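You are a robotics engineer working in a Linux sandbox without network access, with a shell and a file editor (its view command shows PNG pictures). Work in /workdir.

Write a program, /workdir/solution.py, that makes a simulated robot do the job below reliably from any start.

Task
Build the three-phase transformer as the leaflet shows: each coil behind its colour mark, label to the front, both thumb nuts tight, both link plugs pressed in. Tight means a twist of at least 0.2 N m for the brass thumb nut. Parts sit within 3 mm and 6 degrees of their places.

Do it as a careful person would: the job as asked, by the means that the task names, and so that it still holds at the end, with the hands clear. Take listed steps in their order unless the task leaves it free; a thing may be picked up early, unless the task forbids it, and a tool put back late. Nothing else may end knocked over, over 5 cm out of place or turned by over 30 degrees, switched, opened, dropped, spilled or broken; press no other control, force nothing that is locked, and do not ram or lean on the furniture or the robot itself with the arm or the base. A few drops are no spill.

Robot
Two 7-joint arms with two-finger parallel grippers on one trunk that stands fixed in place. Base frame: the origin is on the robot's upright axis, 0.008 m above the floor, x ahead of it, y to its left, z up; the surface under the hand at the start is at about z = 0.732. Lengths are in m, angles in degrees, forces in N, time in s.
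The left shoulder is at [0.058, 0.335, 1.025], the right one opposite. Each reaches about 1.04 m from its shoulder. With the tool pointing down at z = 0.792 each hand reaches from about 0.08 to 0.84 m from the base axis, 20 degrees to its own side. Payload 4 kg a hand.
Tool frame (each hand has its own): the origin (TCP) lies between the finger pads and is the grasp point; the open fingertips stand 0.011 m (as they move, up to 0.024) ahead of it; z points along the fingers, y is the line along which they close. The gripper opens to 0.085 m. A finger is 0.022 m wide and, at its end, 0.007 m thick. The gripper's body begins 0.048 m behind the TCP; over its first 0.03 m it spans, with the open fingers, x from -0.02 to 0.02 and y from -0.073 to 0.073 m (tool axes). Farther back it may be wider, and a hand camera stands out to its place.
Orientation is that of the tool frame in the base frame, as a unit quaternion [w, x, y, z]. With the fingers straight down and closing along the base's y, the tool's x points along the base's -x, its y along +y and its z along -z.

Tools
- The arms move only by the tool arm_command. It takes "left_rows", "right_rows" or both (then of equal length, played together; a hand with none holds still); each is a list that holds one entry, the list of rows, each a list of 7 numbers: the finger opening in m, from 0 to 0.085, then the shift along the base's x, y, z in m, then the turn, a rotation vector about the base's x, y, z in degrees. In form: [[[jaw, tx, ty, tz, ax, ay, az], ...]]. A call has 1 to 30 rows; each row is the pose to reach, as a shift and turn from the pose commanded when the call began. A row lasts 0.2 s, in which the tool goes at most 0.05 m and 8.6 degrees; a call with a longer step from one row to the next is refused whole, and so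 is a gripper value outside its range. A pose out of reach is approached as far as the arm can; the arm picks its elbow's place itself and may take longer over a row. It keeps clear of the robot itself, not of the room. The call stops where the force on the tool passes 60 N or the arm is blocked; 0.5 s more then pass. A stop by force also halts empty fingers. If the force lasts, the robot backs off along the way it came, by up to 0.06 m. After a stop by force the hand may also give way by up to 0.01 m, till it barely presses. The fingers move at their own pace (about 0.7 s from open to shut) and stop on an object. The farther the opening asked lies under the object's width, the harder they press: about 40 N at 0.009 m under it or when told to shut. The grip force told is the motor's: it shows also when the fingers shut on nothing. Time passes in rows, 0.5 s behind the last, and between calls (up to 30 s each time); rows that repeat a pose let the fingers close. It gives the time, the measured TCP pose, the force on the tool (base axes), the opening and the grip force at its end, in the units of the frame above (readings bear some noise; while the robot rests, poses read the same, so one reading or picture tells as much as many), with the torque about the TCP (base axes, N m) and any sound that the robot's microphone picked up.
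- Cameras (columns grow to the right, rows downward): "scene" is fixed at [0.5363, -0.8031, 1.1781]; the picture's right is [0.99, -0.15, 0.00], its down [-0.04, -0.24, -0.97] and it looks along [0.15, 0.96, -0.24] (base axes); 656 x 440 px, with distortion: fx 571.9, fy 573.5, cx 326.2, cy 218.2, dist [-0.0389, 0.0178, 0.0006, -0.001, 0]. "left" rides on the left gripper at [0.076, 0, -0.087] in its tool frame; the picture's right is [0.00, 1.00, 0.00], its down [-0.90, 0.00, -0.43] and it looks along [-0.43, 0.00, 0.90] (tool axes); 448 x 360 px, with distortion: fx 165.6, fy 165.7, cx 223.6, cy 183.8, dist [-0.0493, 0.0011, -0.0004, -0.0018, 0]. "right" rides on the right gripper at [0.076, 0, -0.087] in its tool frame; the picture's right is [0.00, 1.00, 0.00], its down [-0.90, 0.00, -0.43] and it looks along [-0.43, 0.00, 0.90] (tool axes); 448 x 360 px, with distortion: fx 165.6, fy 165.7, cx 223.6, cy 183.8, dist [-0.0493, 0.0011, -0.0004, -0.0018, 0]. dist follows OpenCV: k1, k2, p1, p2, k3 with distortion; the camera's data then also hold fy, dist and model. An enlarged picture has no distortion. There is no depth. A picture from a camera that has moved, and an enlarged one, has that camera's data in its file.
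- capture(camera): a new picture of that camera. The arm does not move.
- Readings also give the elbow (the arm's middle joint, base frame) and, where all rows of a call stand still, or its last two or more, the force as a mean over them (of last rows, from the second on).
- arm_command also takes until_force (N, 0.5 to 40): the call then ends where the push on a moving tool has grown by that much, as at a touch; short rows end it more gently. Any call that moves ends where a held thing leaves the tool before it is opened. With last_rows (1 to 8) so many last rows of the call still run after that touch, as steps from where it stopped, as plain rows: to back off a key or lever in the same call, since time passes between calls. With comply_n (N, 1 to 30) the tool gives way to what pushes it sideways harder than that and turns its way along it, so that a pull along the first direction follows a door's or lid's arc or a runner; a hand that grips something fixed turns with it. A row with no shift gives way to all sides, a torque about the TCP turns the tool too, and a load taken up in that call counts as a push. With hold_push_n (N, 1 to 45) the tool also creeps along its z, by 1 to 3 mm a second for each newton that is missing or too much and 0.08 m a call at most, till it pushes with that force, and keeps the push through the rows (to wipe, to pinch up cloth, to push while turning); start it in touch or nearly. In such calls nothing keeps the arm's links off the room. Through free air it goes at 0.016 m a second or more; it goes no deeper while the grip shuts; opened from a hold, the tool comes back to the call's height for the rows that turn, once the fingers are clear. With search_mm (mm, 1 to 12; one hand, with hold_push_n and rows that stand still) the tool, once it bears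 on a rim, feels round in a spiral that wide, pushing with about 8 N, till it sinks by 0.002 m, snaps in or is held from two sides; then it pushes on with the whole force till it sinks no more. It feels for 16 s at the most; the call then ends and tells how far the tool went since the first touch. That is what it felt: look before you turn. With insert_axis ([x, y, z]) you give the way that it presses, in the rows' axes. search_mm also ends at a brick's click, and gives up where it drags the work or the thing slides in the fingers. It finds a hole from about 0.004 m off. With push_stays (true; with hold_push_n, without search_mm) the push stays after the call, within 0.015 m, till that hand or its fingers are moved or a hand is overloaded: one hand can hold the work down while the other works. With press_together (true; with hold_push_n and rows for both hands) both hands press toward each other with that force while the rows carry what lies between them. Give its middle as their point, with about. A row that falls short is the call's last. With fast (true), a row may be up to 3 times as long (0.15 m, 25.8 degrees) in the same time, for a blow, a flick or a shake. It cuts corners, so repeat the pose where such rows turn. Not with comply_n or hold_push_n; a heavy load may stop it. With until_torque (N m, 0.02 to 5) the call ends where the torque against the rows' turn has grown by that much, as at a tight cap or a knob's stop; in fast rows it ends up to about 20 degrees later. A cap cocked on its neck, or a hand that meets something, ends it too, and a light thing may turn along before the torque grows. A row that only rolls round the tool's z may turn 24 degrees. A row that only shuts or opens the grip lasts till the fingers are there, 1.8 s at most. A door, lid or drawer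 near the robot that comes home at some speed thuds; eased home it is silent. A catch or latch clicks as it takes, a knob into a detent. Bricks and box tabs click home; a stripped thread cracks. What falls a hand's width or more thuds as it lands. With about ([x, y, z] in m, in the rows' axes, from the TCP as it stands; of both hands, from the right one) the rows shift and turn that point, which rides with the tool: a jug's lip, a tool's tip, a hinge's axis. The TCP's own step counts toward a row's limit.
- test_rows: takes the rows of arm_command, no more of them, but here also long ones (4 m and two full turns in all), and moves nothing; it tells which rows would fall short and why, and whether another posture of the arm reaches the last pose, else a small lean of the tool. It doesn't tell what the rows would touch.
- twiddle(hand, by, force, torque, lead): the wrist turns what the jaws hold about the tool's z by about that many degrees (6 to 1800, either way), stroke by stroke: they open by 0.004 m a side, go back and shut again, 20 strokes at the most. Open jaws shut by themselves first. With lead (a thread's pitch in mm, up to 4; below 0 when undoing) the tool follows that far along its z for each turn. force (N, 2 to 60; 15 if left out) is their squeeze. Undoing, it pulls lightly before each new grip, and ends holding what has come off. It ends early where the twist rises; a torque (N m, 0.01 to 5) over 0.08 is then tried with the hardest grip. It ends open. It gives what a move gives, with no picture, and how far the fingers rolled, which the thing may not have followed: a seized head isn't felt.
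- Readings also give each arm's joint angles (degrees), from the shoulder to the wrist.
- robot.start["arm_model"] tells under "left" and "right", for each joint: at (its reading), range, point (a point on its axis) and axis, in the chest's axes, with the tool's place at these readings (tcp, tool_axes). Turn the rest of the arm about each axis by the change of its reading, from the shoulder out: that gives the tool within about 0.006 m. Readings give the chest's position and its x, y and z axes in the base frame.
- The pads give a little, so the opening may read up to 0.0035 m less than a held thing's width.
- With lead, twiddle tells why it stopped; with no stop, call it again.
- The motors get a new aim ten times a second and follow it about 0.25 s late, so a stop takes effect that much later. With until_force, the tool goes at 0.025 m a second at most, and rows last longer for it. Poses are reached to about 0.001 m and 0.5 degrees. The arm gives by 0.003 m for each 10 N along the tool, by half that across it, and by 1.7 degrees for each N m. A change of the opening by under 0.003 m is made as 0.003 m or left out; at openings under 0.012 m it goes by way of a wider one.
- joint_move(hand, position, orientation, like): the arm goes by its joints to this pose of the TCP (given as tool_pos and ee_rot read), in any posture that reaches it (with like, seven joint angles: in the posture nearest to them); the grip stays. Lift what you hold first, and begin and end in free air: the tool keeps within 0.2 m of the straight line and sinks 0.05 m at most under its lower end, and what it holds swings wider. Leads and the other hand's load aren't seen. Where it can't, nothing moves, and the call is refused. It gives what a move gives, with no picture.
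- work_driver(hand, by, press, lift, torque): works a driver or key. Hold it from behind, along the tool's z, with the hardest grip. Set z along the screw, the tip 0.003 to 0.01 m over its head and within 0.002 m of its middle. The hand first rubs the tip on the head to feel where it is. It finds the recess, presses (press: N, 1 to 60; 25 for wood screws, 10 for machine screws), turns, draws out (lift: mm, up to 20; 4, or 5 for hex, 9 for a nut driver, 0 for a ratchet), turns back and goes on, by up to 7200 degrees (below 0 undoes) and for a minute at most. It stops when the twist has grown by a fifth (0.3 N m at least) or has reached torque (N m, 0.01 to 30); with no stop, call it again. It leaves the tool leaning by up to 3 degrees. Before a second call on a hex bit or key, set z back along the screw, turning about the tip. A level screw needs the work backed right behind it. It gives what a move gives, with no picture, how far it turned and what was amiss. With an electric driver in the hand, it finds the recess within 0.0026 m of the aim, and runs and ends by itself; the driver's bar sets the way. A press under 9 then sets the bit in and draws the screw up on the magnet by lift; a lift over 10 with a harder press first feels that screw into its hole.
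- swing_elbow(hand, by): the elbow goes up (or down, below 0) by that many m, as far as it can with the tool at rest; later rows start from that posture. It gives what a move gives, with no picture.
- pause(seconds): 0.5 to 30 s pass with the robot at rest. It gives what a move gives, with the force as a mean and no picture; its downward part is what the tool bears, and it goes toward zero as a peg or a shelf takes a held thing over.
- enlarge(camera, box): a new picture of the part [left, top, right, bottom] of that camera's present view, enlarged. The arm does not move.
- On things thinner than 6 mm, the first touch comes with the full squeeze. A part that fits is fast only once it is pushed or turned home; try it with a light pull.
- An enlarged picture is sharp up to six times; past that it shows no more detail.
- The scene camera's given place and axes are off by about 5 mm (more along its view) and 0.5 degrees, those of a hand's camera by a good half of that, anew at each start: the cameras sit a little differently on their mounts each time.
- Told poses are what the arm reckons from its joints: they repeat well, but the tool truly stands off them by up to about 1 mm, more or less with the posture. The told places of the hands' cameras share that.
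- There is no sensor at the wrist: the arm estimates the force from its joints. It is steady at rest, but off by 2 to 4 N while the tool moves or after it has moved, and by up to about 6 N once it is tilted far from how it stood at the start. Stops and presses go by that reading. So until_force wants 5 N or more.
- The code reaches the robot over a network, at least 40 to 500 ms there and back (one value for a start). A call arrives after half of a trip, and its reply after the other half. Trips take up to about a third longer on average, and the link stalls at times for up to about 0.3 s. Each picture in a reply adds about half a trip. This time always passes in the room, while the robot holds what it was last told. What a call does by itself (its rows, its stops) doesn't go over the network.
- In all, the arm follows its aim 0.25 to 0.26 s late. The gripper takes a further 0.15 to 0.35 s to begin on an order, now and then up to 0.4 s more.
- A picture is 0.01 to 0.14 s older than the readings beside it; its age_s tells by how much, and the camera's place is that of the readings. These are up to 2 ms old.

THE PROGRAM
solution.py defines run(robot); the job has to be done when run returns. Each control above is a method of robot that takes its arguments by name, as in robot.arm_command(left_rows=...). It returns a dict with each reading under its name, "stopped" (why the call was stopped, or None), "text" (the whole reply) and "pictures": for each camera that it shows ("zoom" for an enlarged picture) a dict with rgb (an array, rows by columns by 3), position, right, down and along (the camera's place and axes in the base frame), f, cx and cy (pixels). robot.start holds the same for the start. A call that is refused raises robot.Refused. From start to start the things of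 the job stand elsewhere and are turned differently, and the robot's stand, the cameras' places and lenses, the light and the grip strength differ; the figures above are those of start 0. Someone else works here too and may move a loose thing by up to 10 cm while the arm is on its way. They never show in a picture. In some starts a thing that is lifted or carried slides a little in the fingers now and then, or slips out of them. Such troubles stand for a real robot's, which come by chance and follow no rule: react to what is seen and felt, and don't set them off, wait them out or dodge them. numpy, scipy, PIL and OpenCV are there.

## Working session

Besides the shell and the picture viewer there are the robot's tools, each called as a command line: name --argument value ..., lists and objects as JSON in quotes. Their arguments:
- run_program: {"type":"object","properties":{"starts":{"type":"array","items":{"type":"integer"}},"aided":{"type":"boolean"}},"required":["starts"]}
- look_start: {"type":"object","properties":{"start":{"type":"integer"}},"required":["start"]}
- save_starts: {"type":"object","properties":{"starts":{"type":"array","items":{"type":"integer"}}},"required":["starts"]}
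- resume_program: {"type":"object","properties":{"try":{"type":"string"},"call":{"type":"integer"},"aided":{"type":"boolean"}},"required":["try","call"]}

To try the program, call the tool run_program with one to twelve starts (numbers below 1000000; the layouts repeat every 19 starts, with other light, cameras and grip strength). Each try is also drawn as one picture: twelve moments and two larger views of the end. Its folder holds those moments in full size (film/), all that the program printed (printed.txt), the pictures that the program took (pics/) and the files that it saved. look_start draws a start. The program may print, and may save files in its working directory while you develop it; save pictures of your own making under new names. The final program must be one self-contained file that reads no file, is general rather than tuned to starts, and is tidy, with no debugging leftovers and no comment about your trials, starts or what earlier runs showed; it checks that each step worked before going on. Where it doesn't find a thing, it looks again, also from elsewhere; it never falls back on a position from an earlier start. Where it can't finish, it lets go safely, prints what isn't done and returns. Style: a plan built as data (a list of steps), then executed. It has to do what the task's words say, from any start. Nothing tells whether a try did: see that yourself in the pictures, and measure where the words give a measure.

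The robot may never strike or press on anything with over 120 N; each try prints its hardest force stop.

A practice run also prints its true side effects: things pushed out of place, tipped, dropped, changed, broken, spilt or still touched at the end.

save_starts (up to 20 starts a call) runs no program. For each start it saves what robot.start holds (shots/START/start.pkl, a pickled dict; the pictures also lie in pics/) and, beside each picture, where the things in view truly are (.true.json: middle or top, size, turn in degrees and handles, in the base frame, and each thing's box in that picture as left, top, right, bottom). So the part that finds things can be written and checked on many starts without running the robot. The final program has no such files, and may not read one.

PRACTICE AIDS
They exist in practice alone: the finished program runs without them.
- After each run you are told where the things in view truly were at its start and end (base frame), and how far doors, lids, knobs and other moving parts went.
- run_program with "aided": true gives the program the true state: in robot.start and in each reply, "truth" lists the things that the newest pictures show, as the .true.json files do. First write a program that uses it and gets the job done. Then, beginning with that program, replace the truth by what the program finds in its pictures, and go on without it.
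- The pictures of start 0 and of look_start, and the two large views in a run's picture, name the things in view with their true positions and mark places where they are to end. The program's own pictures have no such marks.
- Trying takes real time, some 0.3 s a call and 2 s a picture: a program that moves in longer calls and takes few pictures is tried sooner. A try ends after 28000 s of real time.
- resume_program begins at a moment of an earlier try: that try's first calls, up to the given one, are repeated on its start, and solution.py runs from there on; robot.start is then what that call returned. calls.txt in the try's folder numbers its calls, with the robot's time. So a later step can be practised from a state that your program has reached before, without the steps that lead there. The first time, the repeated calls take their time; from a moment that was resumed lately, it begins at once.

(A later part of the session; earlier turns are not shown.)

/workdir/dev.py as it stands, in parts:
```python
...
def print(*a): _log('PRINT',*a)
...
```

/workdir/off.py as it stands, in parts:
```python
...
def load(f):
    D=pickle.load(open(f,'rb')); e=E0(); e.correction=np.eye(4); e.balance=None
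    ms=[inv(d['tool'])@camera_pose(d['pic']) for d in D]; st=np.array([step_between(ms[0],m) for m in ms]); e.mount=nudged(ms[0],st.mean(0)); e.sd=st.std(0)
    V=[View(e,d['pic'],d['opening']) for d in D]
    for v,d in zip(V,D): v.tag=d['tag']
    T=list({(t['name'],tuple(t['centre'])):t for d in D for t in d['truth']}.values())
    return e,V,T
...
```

View /tmp/end066_0.png

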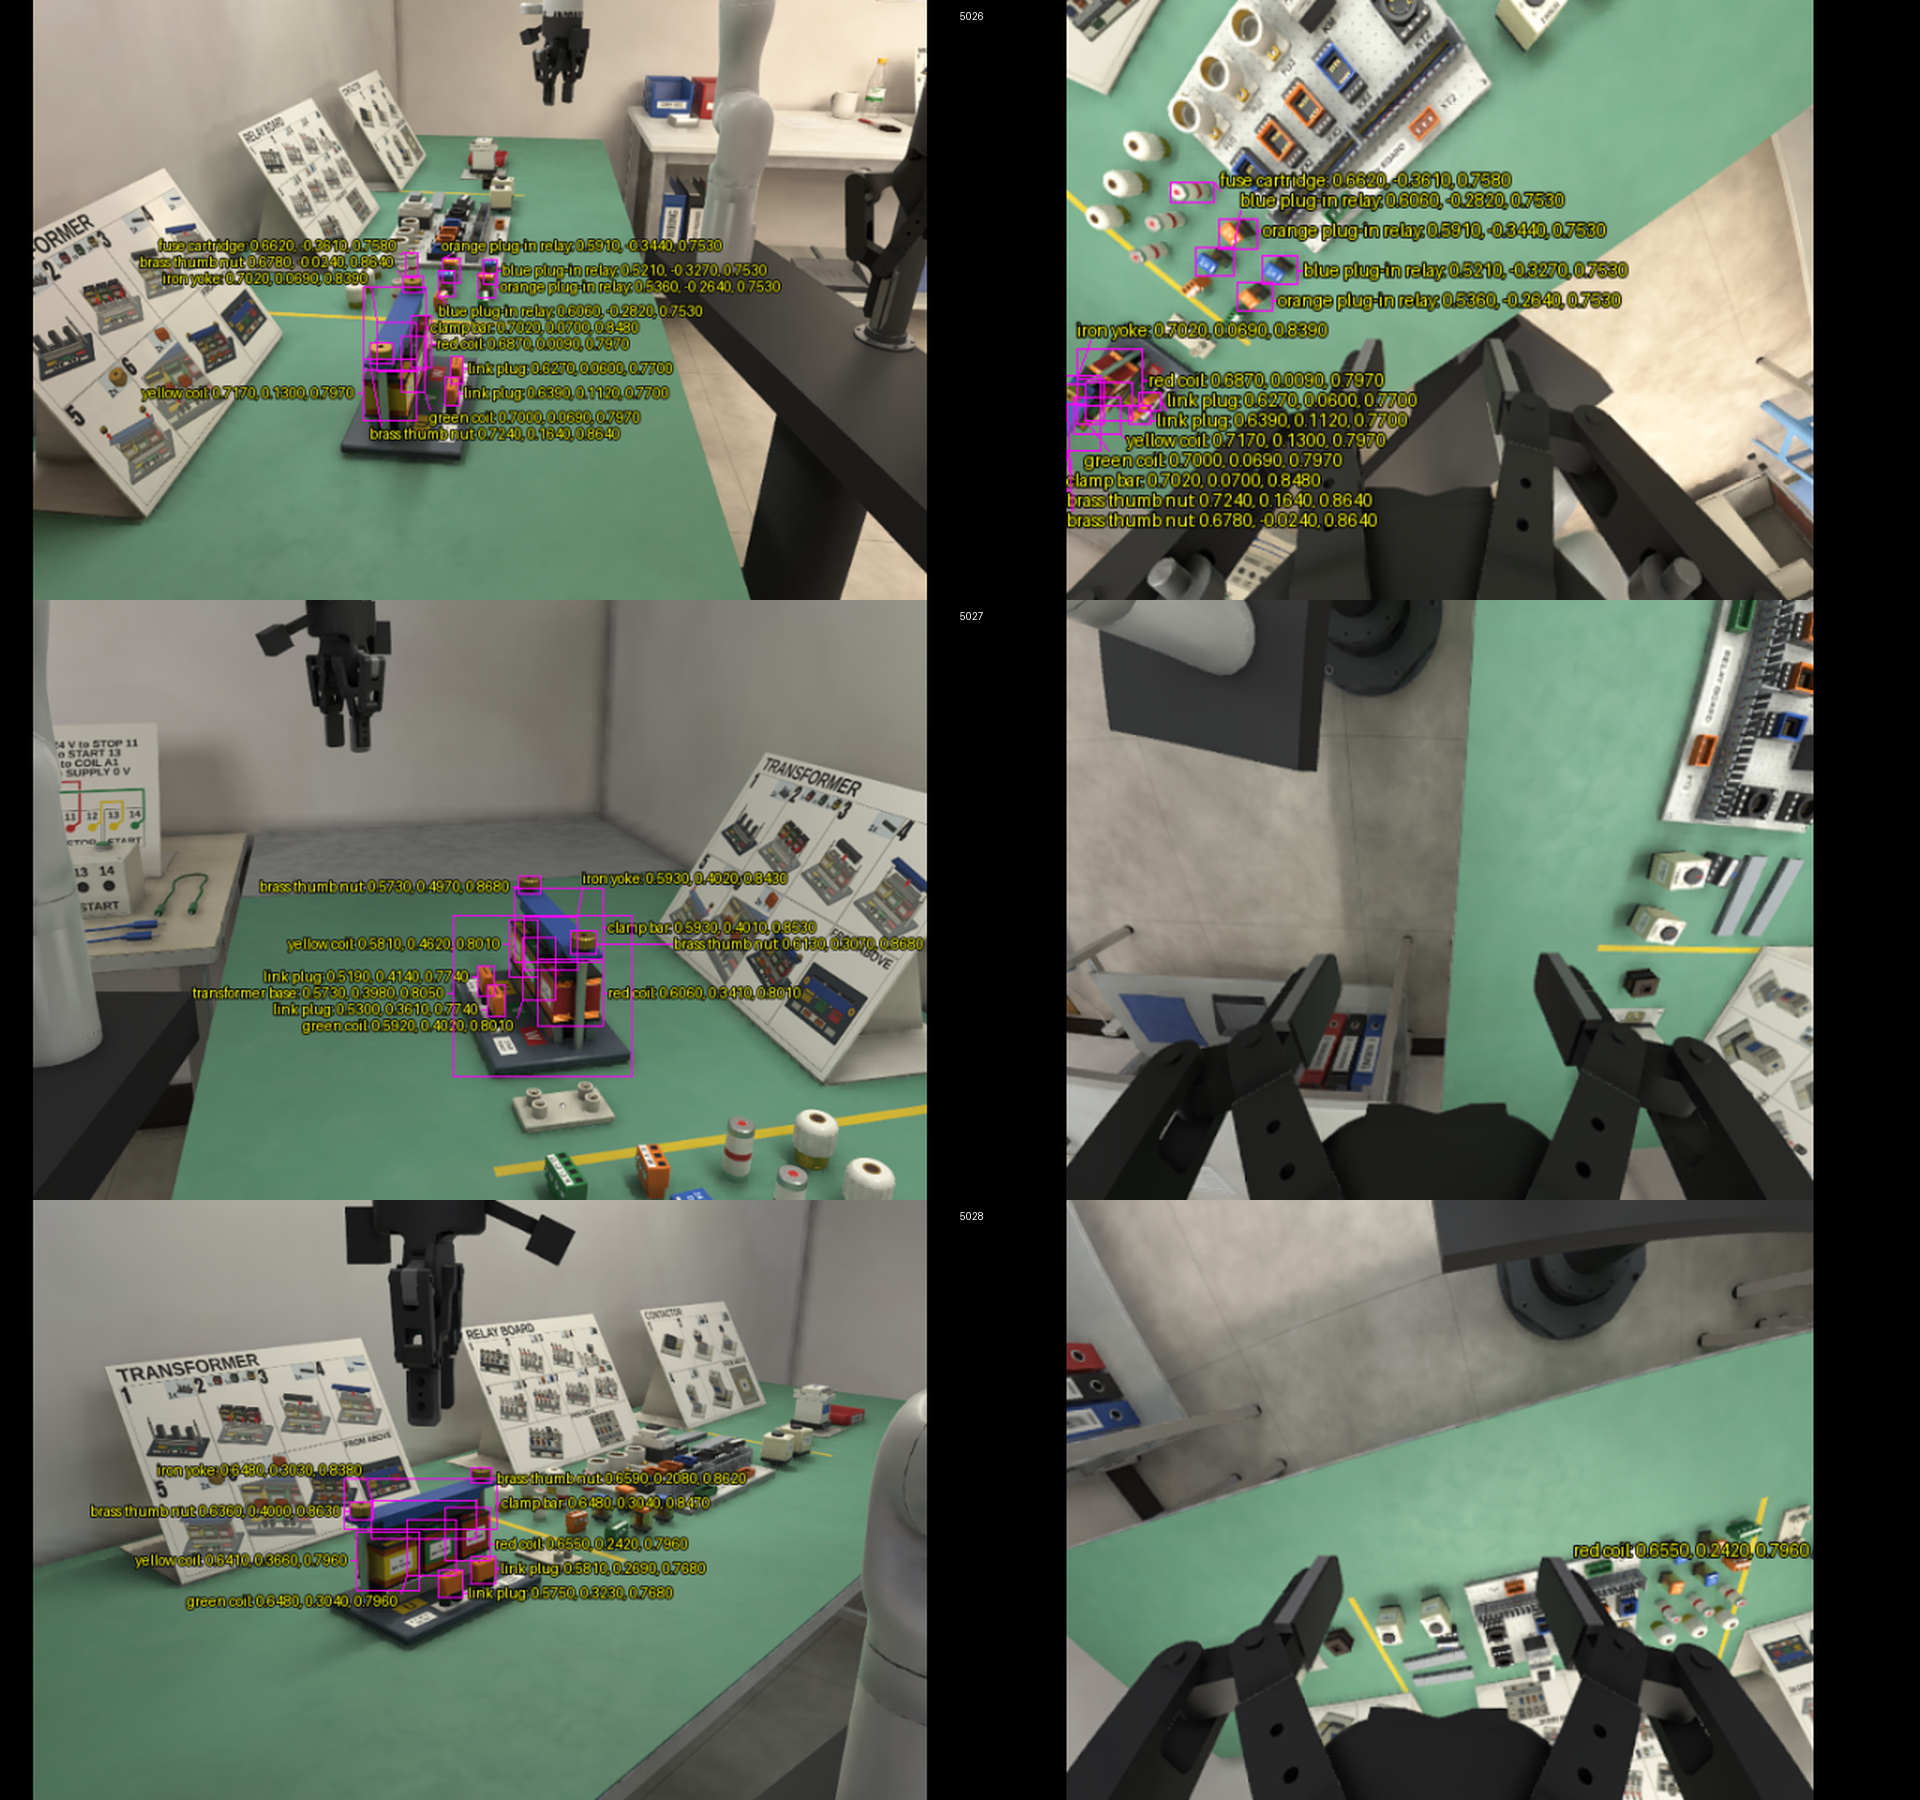

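View /tmp/end066_1.png

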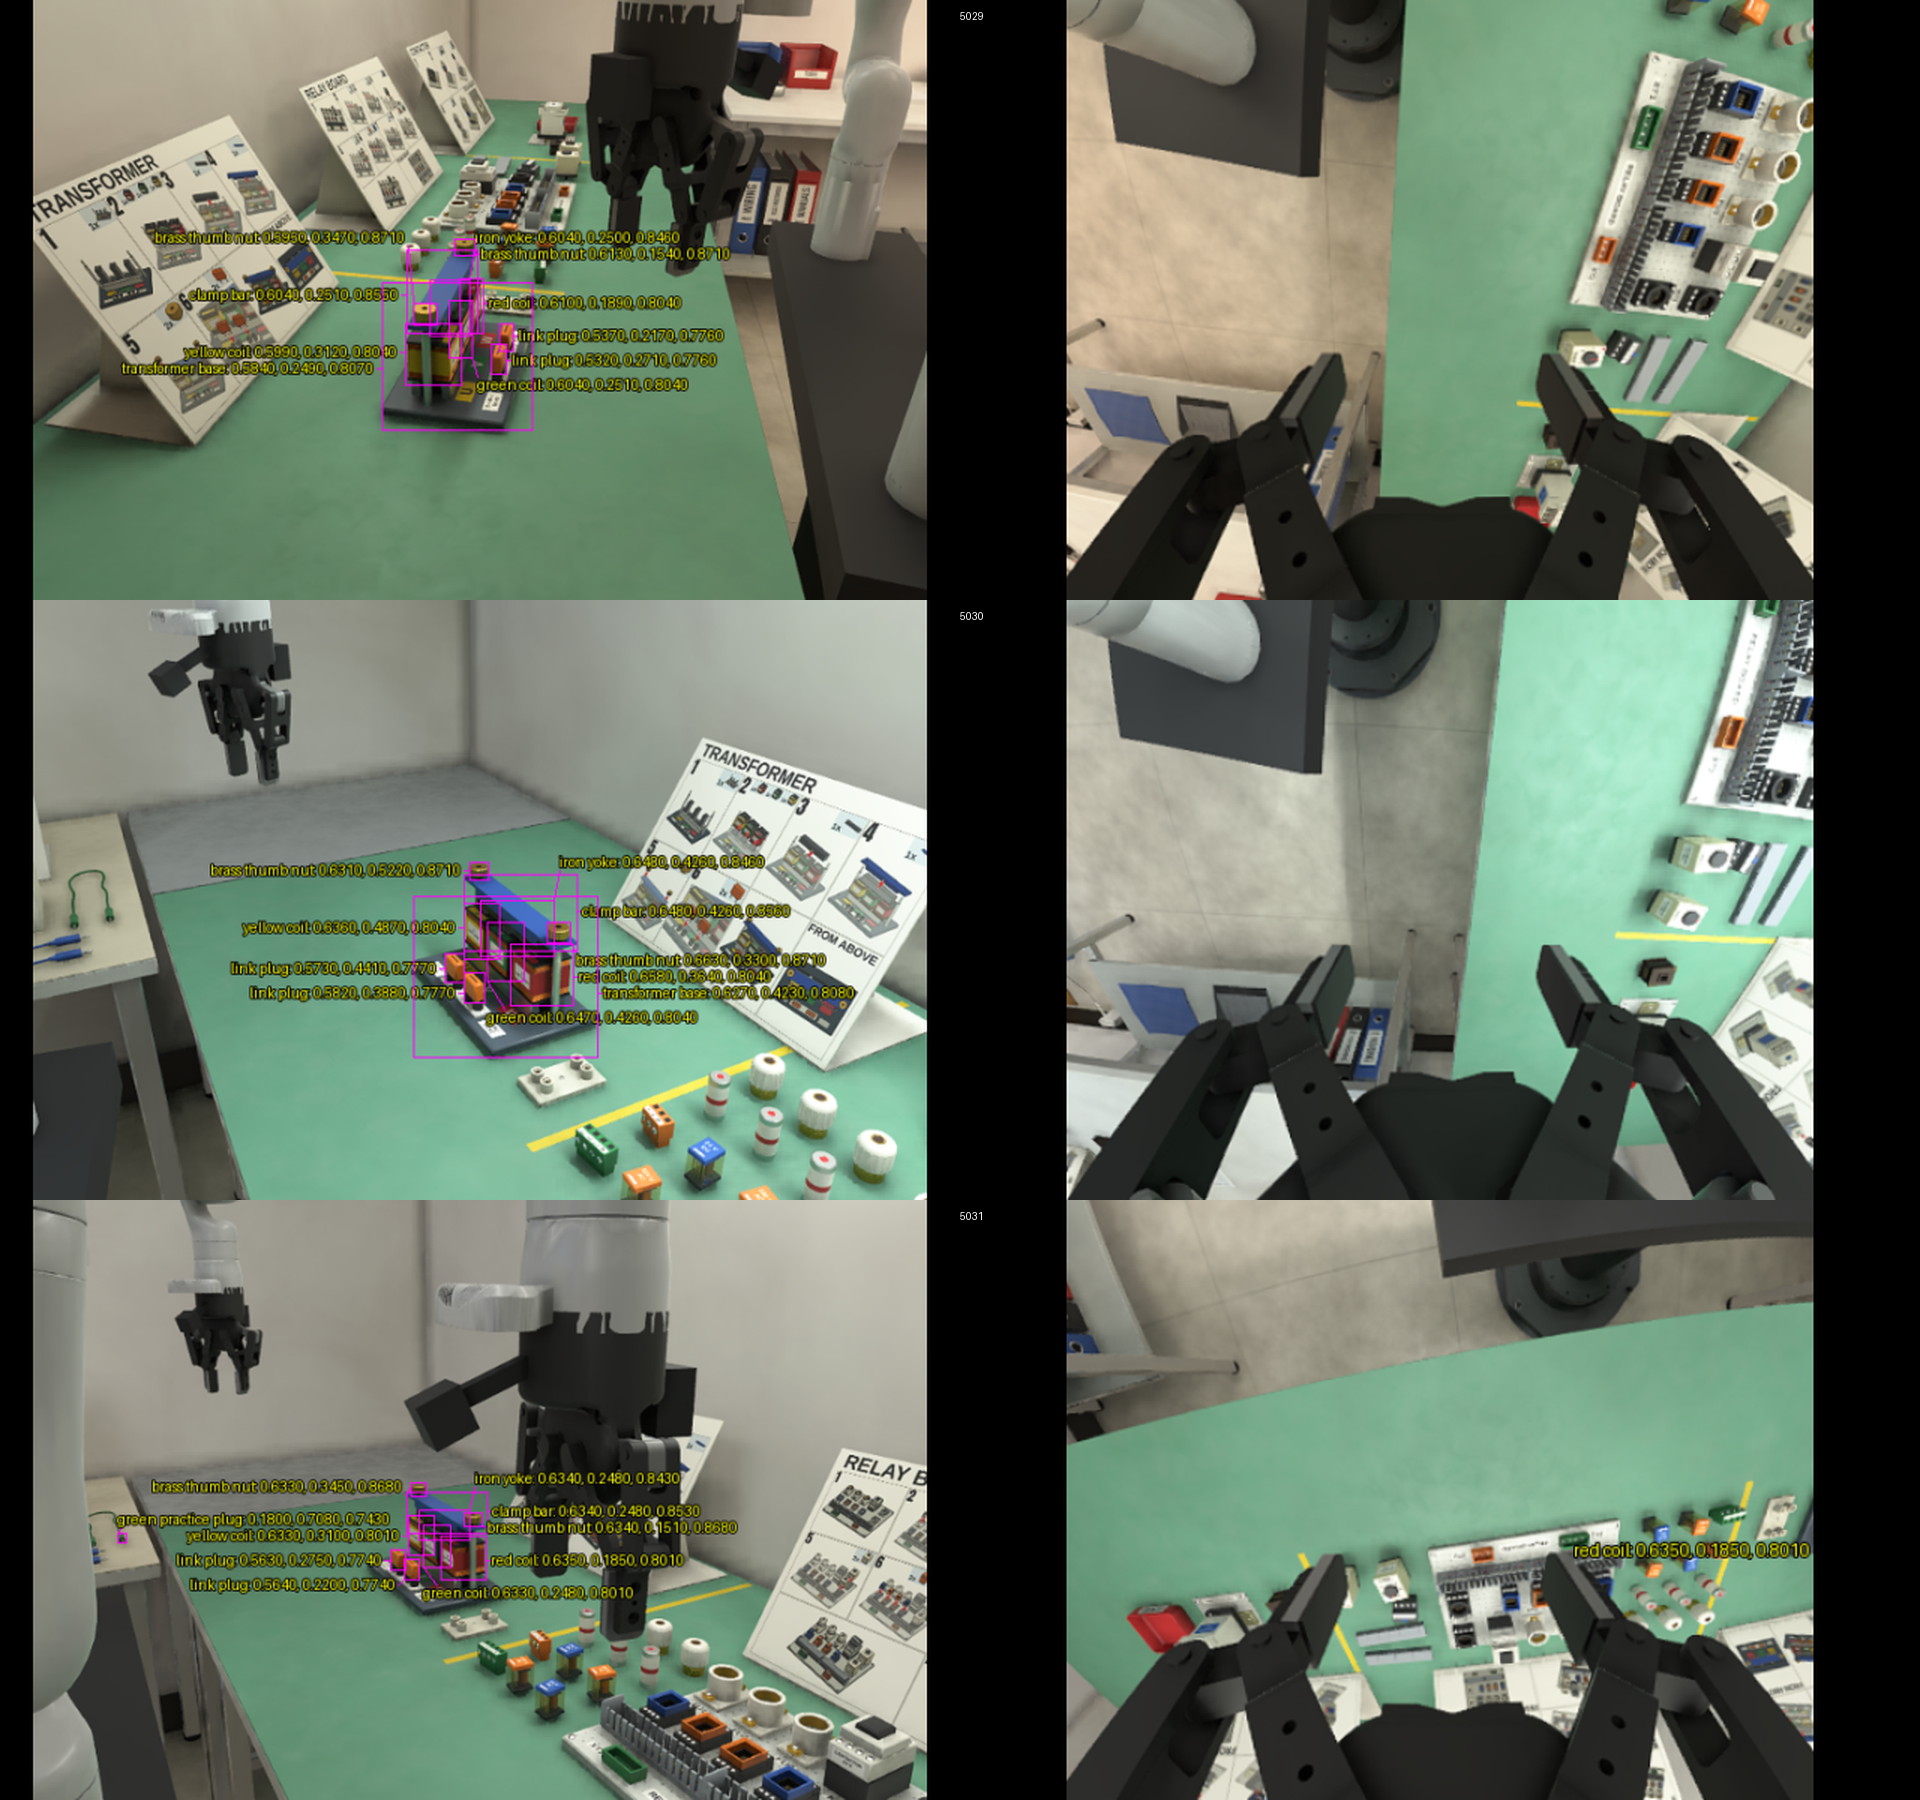

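View /tmp/end066_2.png

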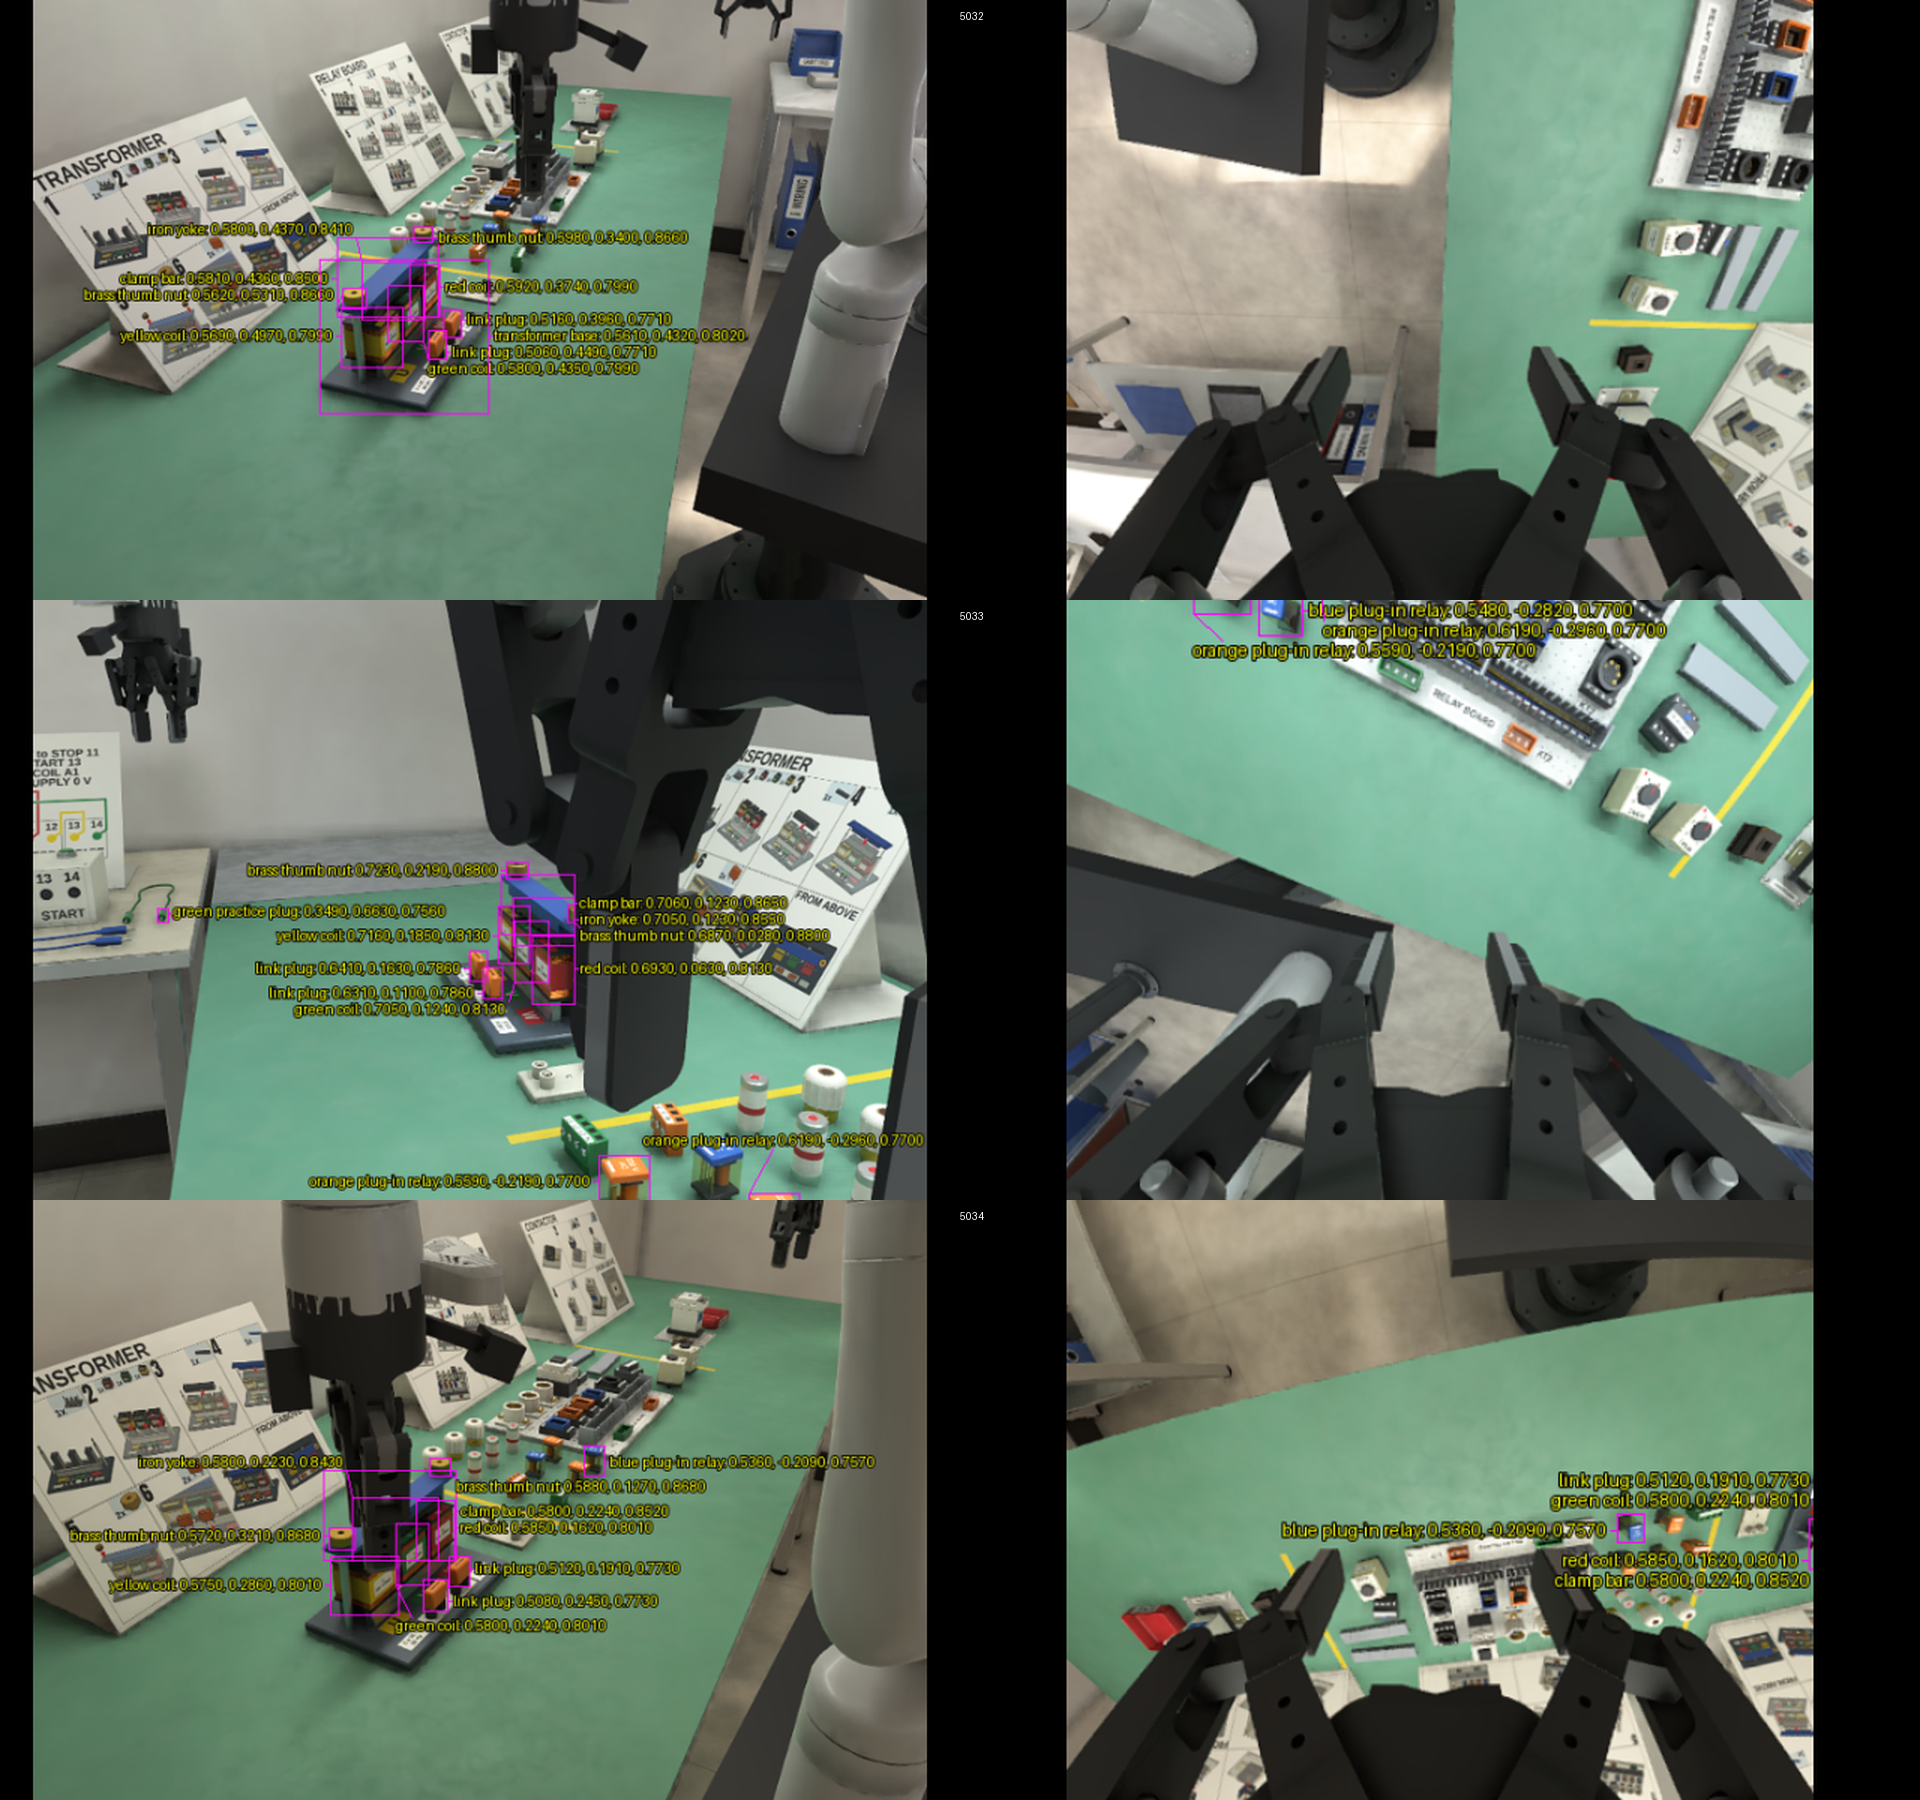

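```bash
cd /workdir && python3 -c "
import json,glob
for s in range(5026,5035):
    seen=set()
    for f in sorted(glob.glob(f'shots/{s}/pics/*.true.json')):
        j=json.load(open(f))
        items=j if isinstance(j,list) else next(v for v in j.values() if isinstance(v,list))
        for t in items:
            n=t.get('name','')
            if ('base' in n or 'core' in n or 'transformer' in n) and n not in seen:
                seen.add(n); print(s,{k:v for k,v in t.items() if k!='box'})
"
```

```text
5026 {'name': 'transformer base', 'centre': [0.682, 0.075, 0.8], 'size': [0.23, 0.144, 0.135], 'yaw': -104.0, 'tilt': 0, 'foot_top_z': [0.733, 0.868]}
5027 {'name': 'transformer base', 'centre': [0.573, 0.398, 0.805], 'size': [0.23, 0.144, 0.135], 'yaw': -78.0, 'tilt': 0, 'foot_top_z': [0.737, 0.872]}
5028 {'name': 'transformer base', 'centre': [0.628, 0.302, 0.799], 'size': [0.23, 0.144, 0.135], 'yaw': -83.0, 'tilt': 0, 'foot_top_z': [0.732, 0.867]}
5029 {'name': 'transformer base', 'centre': [0.584, 0.249, 0.807], 'size': [0.23, 0.144, 0.135], 'yaw': -85.0, 'tilt': 0, 'foot_top_z': [0.74, 0.875]}
5030 {'name': 'transformer base', 'centre': [0.627, 0.423, 0.808], 'size': [0.23, 0.144, 0.135], 'yaw': -80.0, 'tilt': 0, 'foot_top_z': [0.74, 0.875]}
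5031 {'name': 'transformer base', 'centre': [0.613, 0.248, 0.805], 'size': [0.23, 0.144, 0.135], 'yaw': -89.0, 'tilt': 0, 'foot_top_z': [0.737, 0.872]}
5032 {'name': 'transformer base', 'centre': [0.561, 0.432, 0.802], 'size': [0.23, 0.144, 0.135], 'yaw': -79.0, 'tilt': 0, 'foot_top_z': [0.735, 0.87]}
5034 {'name': 'transformer base', 'centre': [0.56, 0.222, 0.804], 'size': [0.23, 0.144, 0.135], 'yaw': -85.0, 'tilt': 0, 'foot_top_z': [0.737, 0.872]}
```

```bash
cd /workdir && python3 - <<'E'
import numpy as np
D={
5026:((682,75,800,-104),[(717,130,797),(700,69,797),(687,9,797),(702,69,839),(702,70,848),(724,164,864),(678,-24,864),(639,112,770),(627,60,770)]),
5027:((573,398,805,-78),[(581,462,801),(592,402,801),(606,341,801),(593,402,843),(593,401,853),(573,497,868),(613,307,868),(519,414,774),(530,361,774)]),
5028:((628,302,799,-83),[(641,366,796),(648,304,796),(655,242,796),(648,303,838),(648,304,847),(636,400,863),(659,208,862),(575,323,768),(581,269,768)]),
5029:((584,249,807,-85),[(599,312,804),(604,251,804),(610,189,804),(604,250,846),(604,251,855),(595,347,871),(613,154,871),(532,271,776),(537,217,776)]),
5030:((627,423,808,-80),[(636,487,804),(647,426,804),(658,364,804),(648,426,846),(648,426,856),(631,522,871),(663,330,871),(573,441,777),(582,388,777)]),
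5031:((613,248,805,-89),[(633,310,801),(633,248,801),(635,185,801),(634,248,843),(634,248,853),(633,345,868),(634,151,868),(563,275,774),(564,220,774)]),
5032:((561,432,802,-79),[(569,497,799),(580,435,799),(592,374,799),(580,437,841),(581,436,850),(562,531,866),(598,340,866),(506,449,771),(516,396,771)]),
5033:(None,[(716,185,813),(705,124,813),(693,63,813),(705,123,855),(706,123,865),(723,219,880),(687,28,880),(641,163,786),(631,110,786)]),
5034:((560,222,804,-85),[(575,286,801),(580,224,801),(585,162,801),(580,223,843),(580,224,852),(572,321,868),(588,127,868),(508,245,773),(512,191,773)])}
PL=np.array([(-62,20,-3),(0,20,-3),(62,20,-3),(0,20,39),(0,20,48.5),(-97,20,64),(97,20,64),(-27,-50,-30.4),(27,-50,-30.4)])
for s,(b,P) in D.items():
    P=np.array(P,float); note=''
    if b is None:
        v=P[6]-P[5]; a=np.arctan2(v[1],v[0]); note='(base frame from the studs)'
    else: a=np.radians(b[3])
    R=np.array([[np.cos(a),-np.sin(a),0],[np.sin(a),np.cos(a),0],[0,0,1]])
    o=np.array(b[:3]) if b else (P[5]+P[6])/2-R@(0,20,64)
    print(s,'worst %.1f mm'%np.linalg.norm((P-o)@R-PL,axis=1).max(),note)
E
cmp solution.py final_v8.py && echo unchanged
```

```text
5026 worst 1.8 mm 
5027 worst 1.8 mm 
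5028 worst 1.4 mm 
5029 worst 1.1 mm 
5030 worst 1.8 mm 
5031 worst 2.0 mm 
5032 worst 1.3 mm 
5033 worst 1.2 mm (base frame from the studs)
5034 worst 0.8 mm 
unchanged
```

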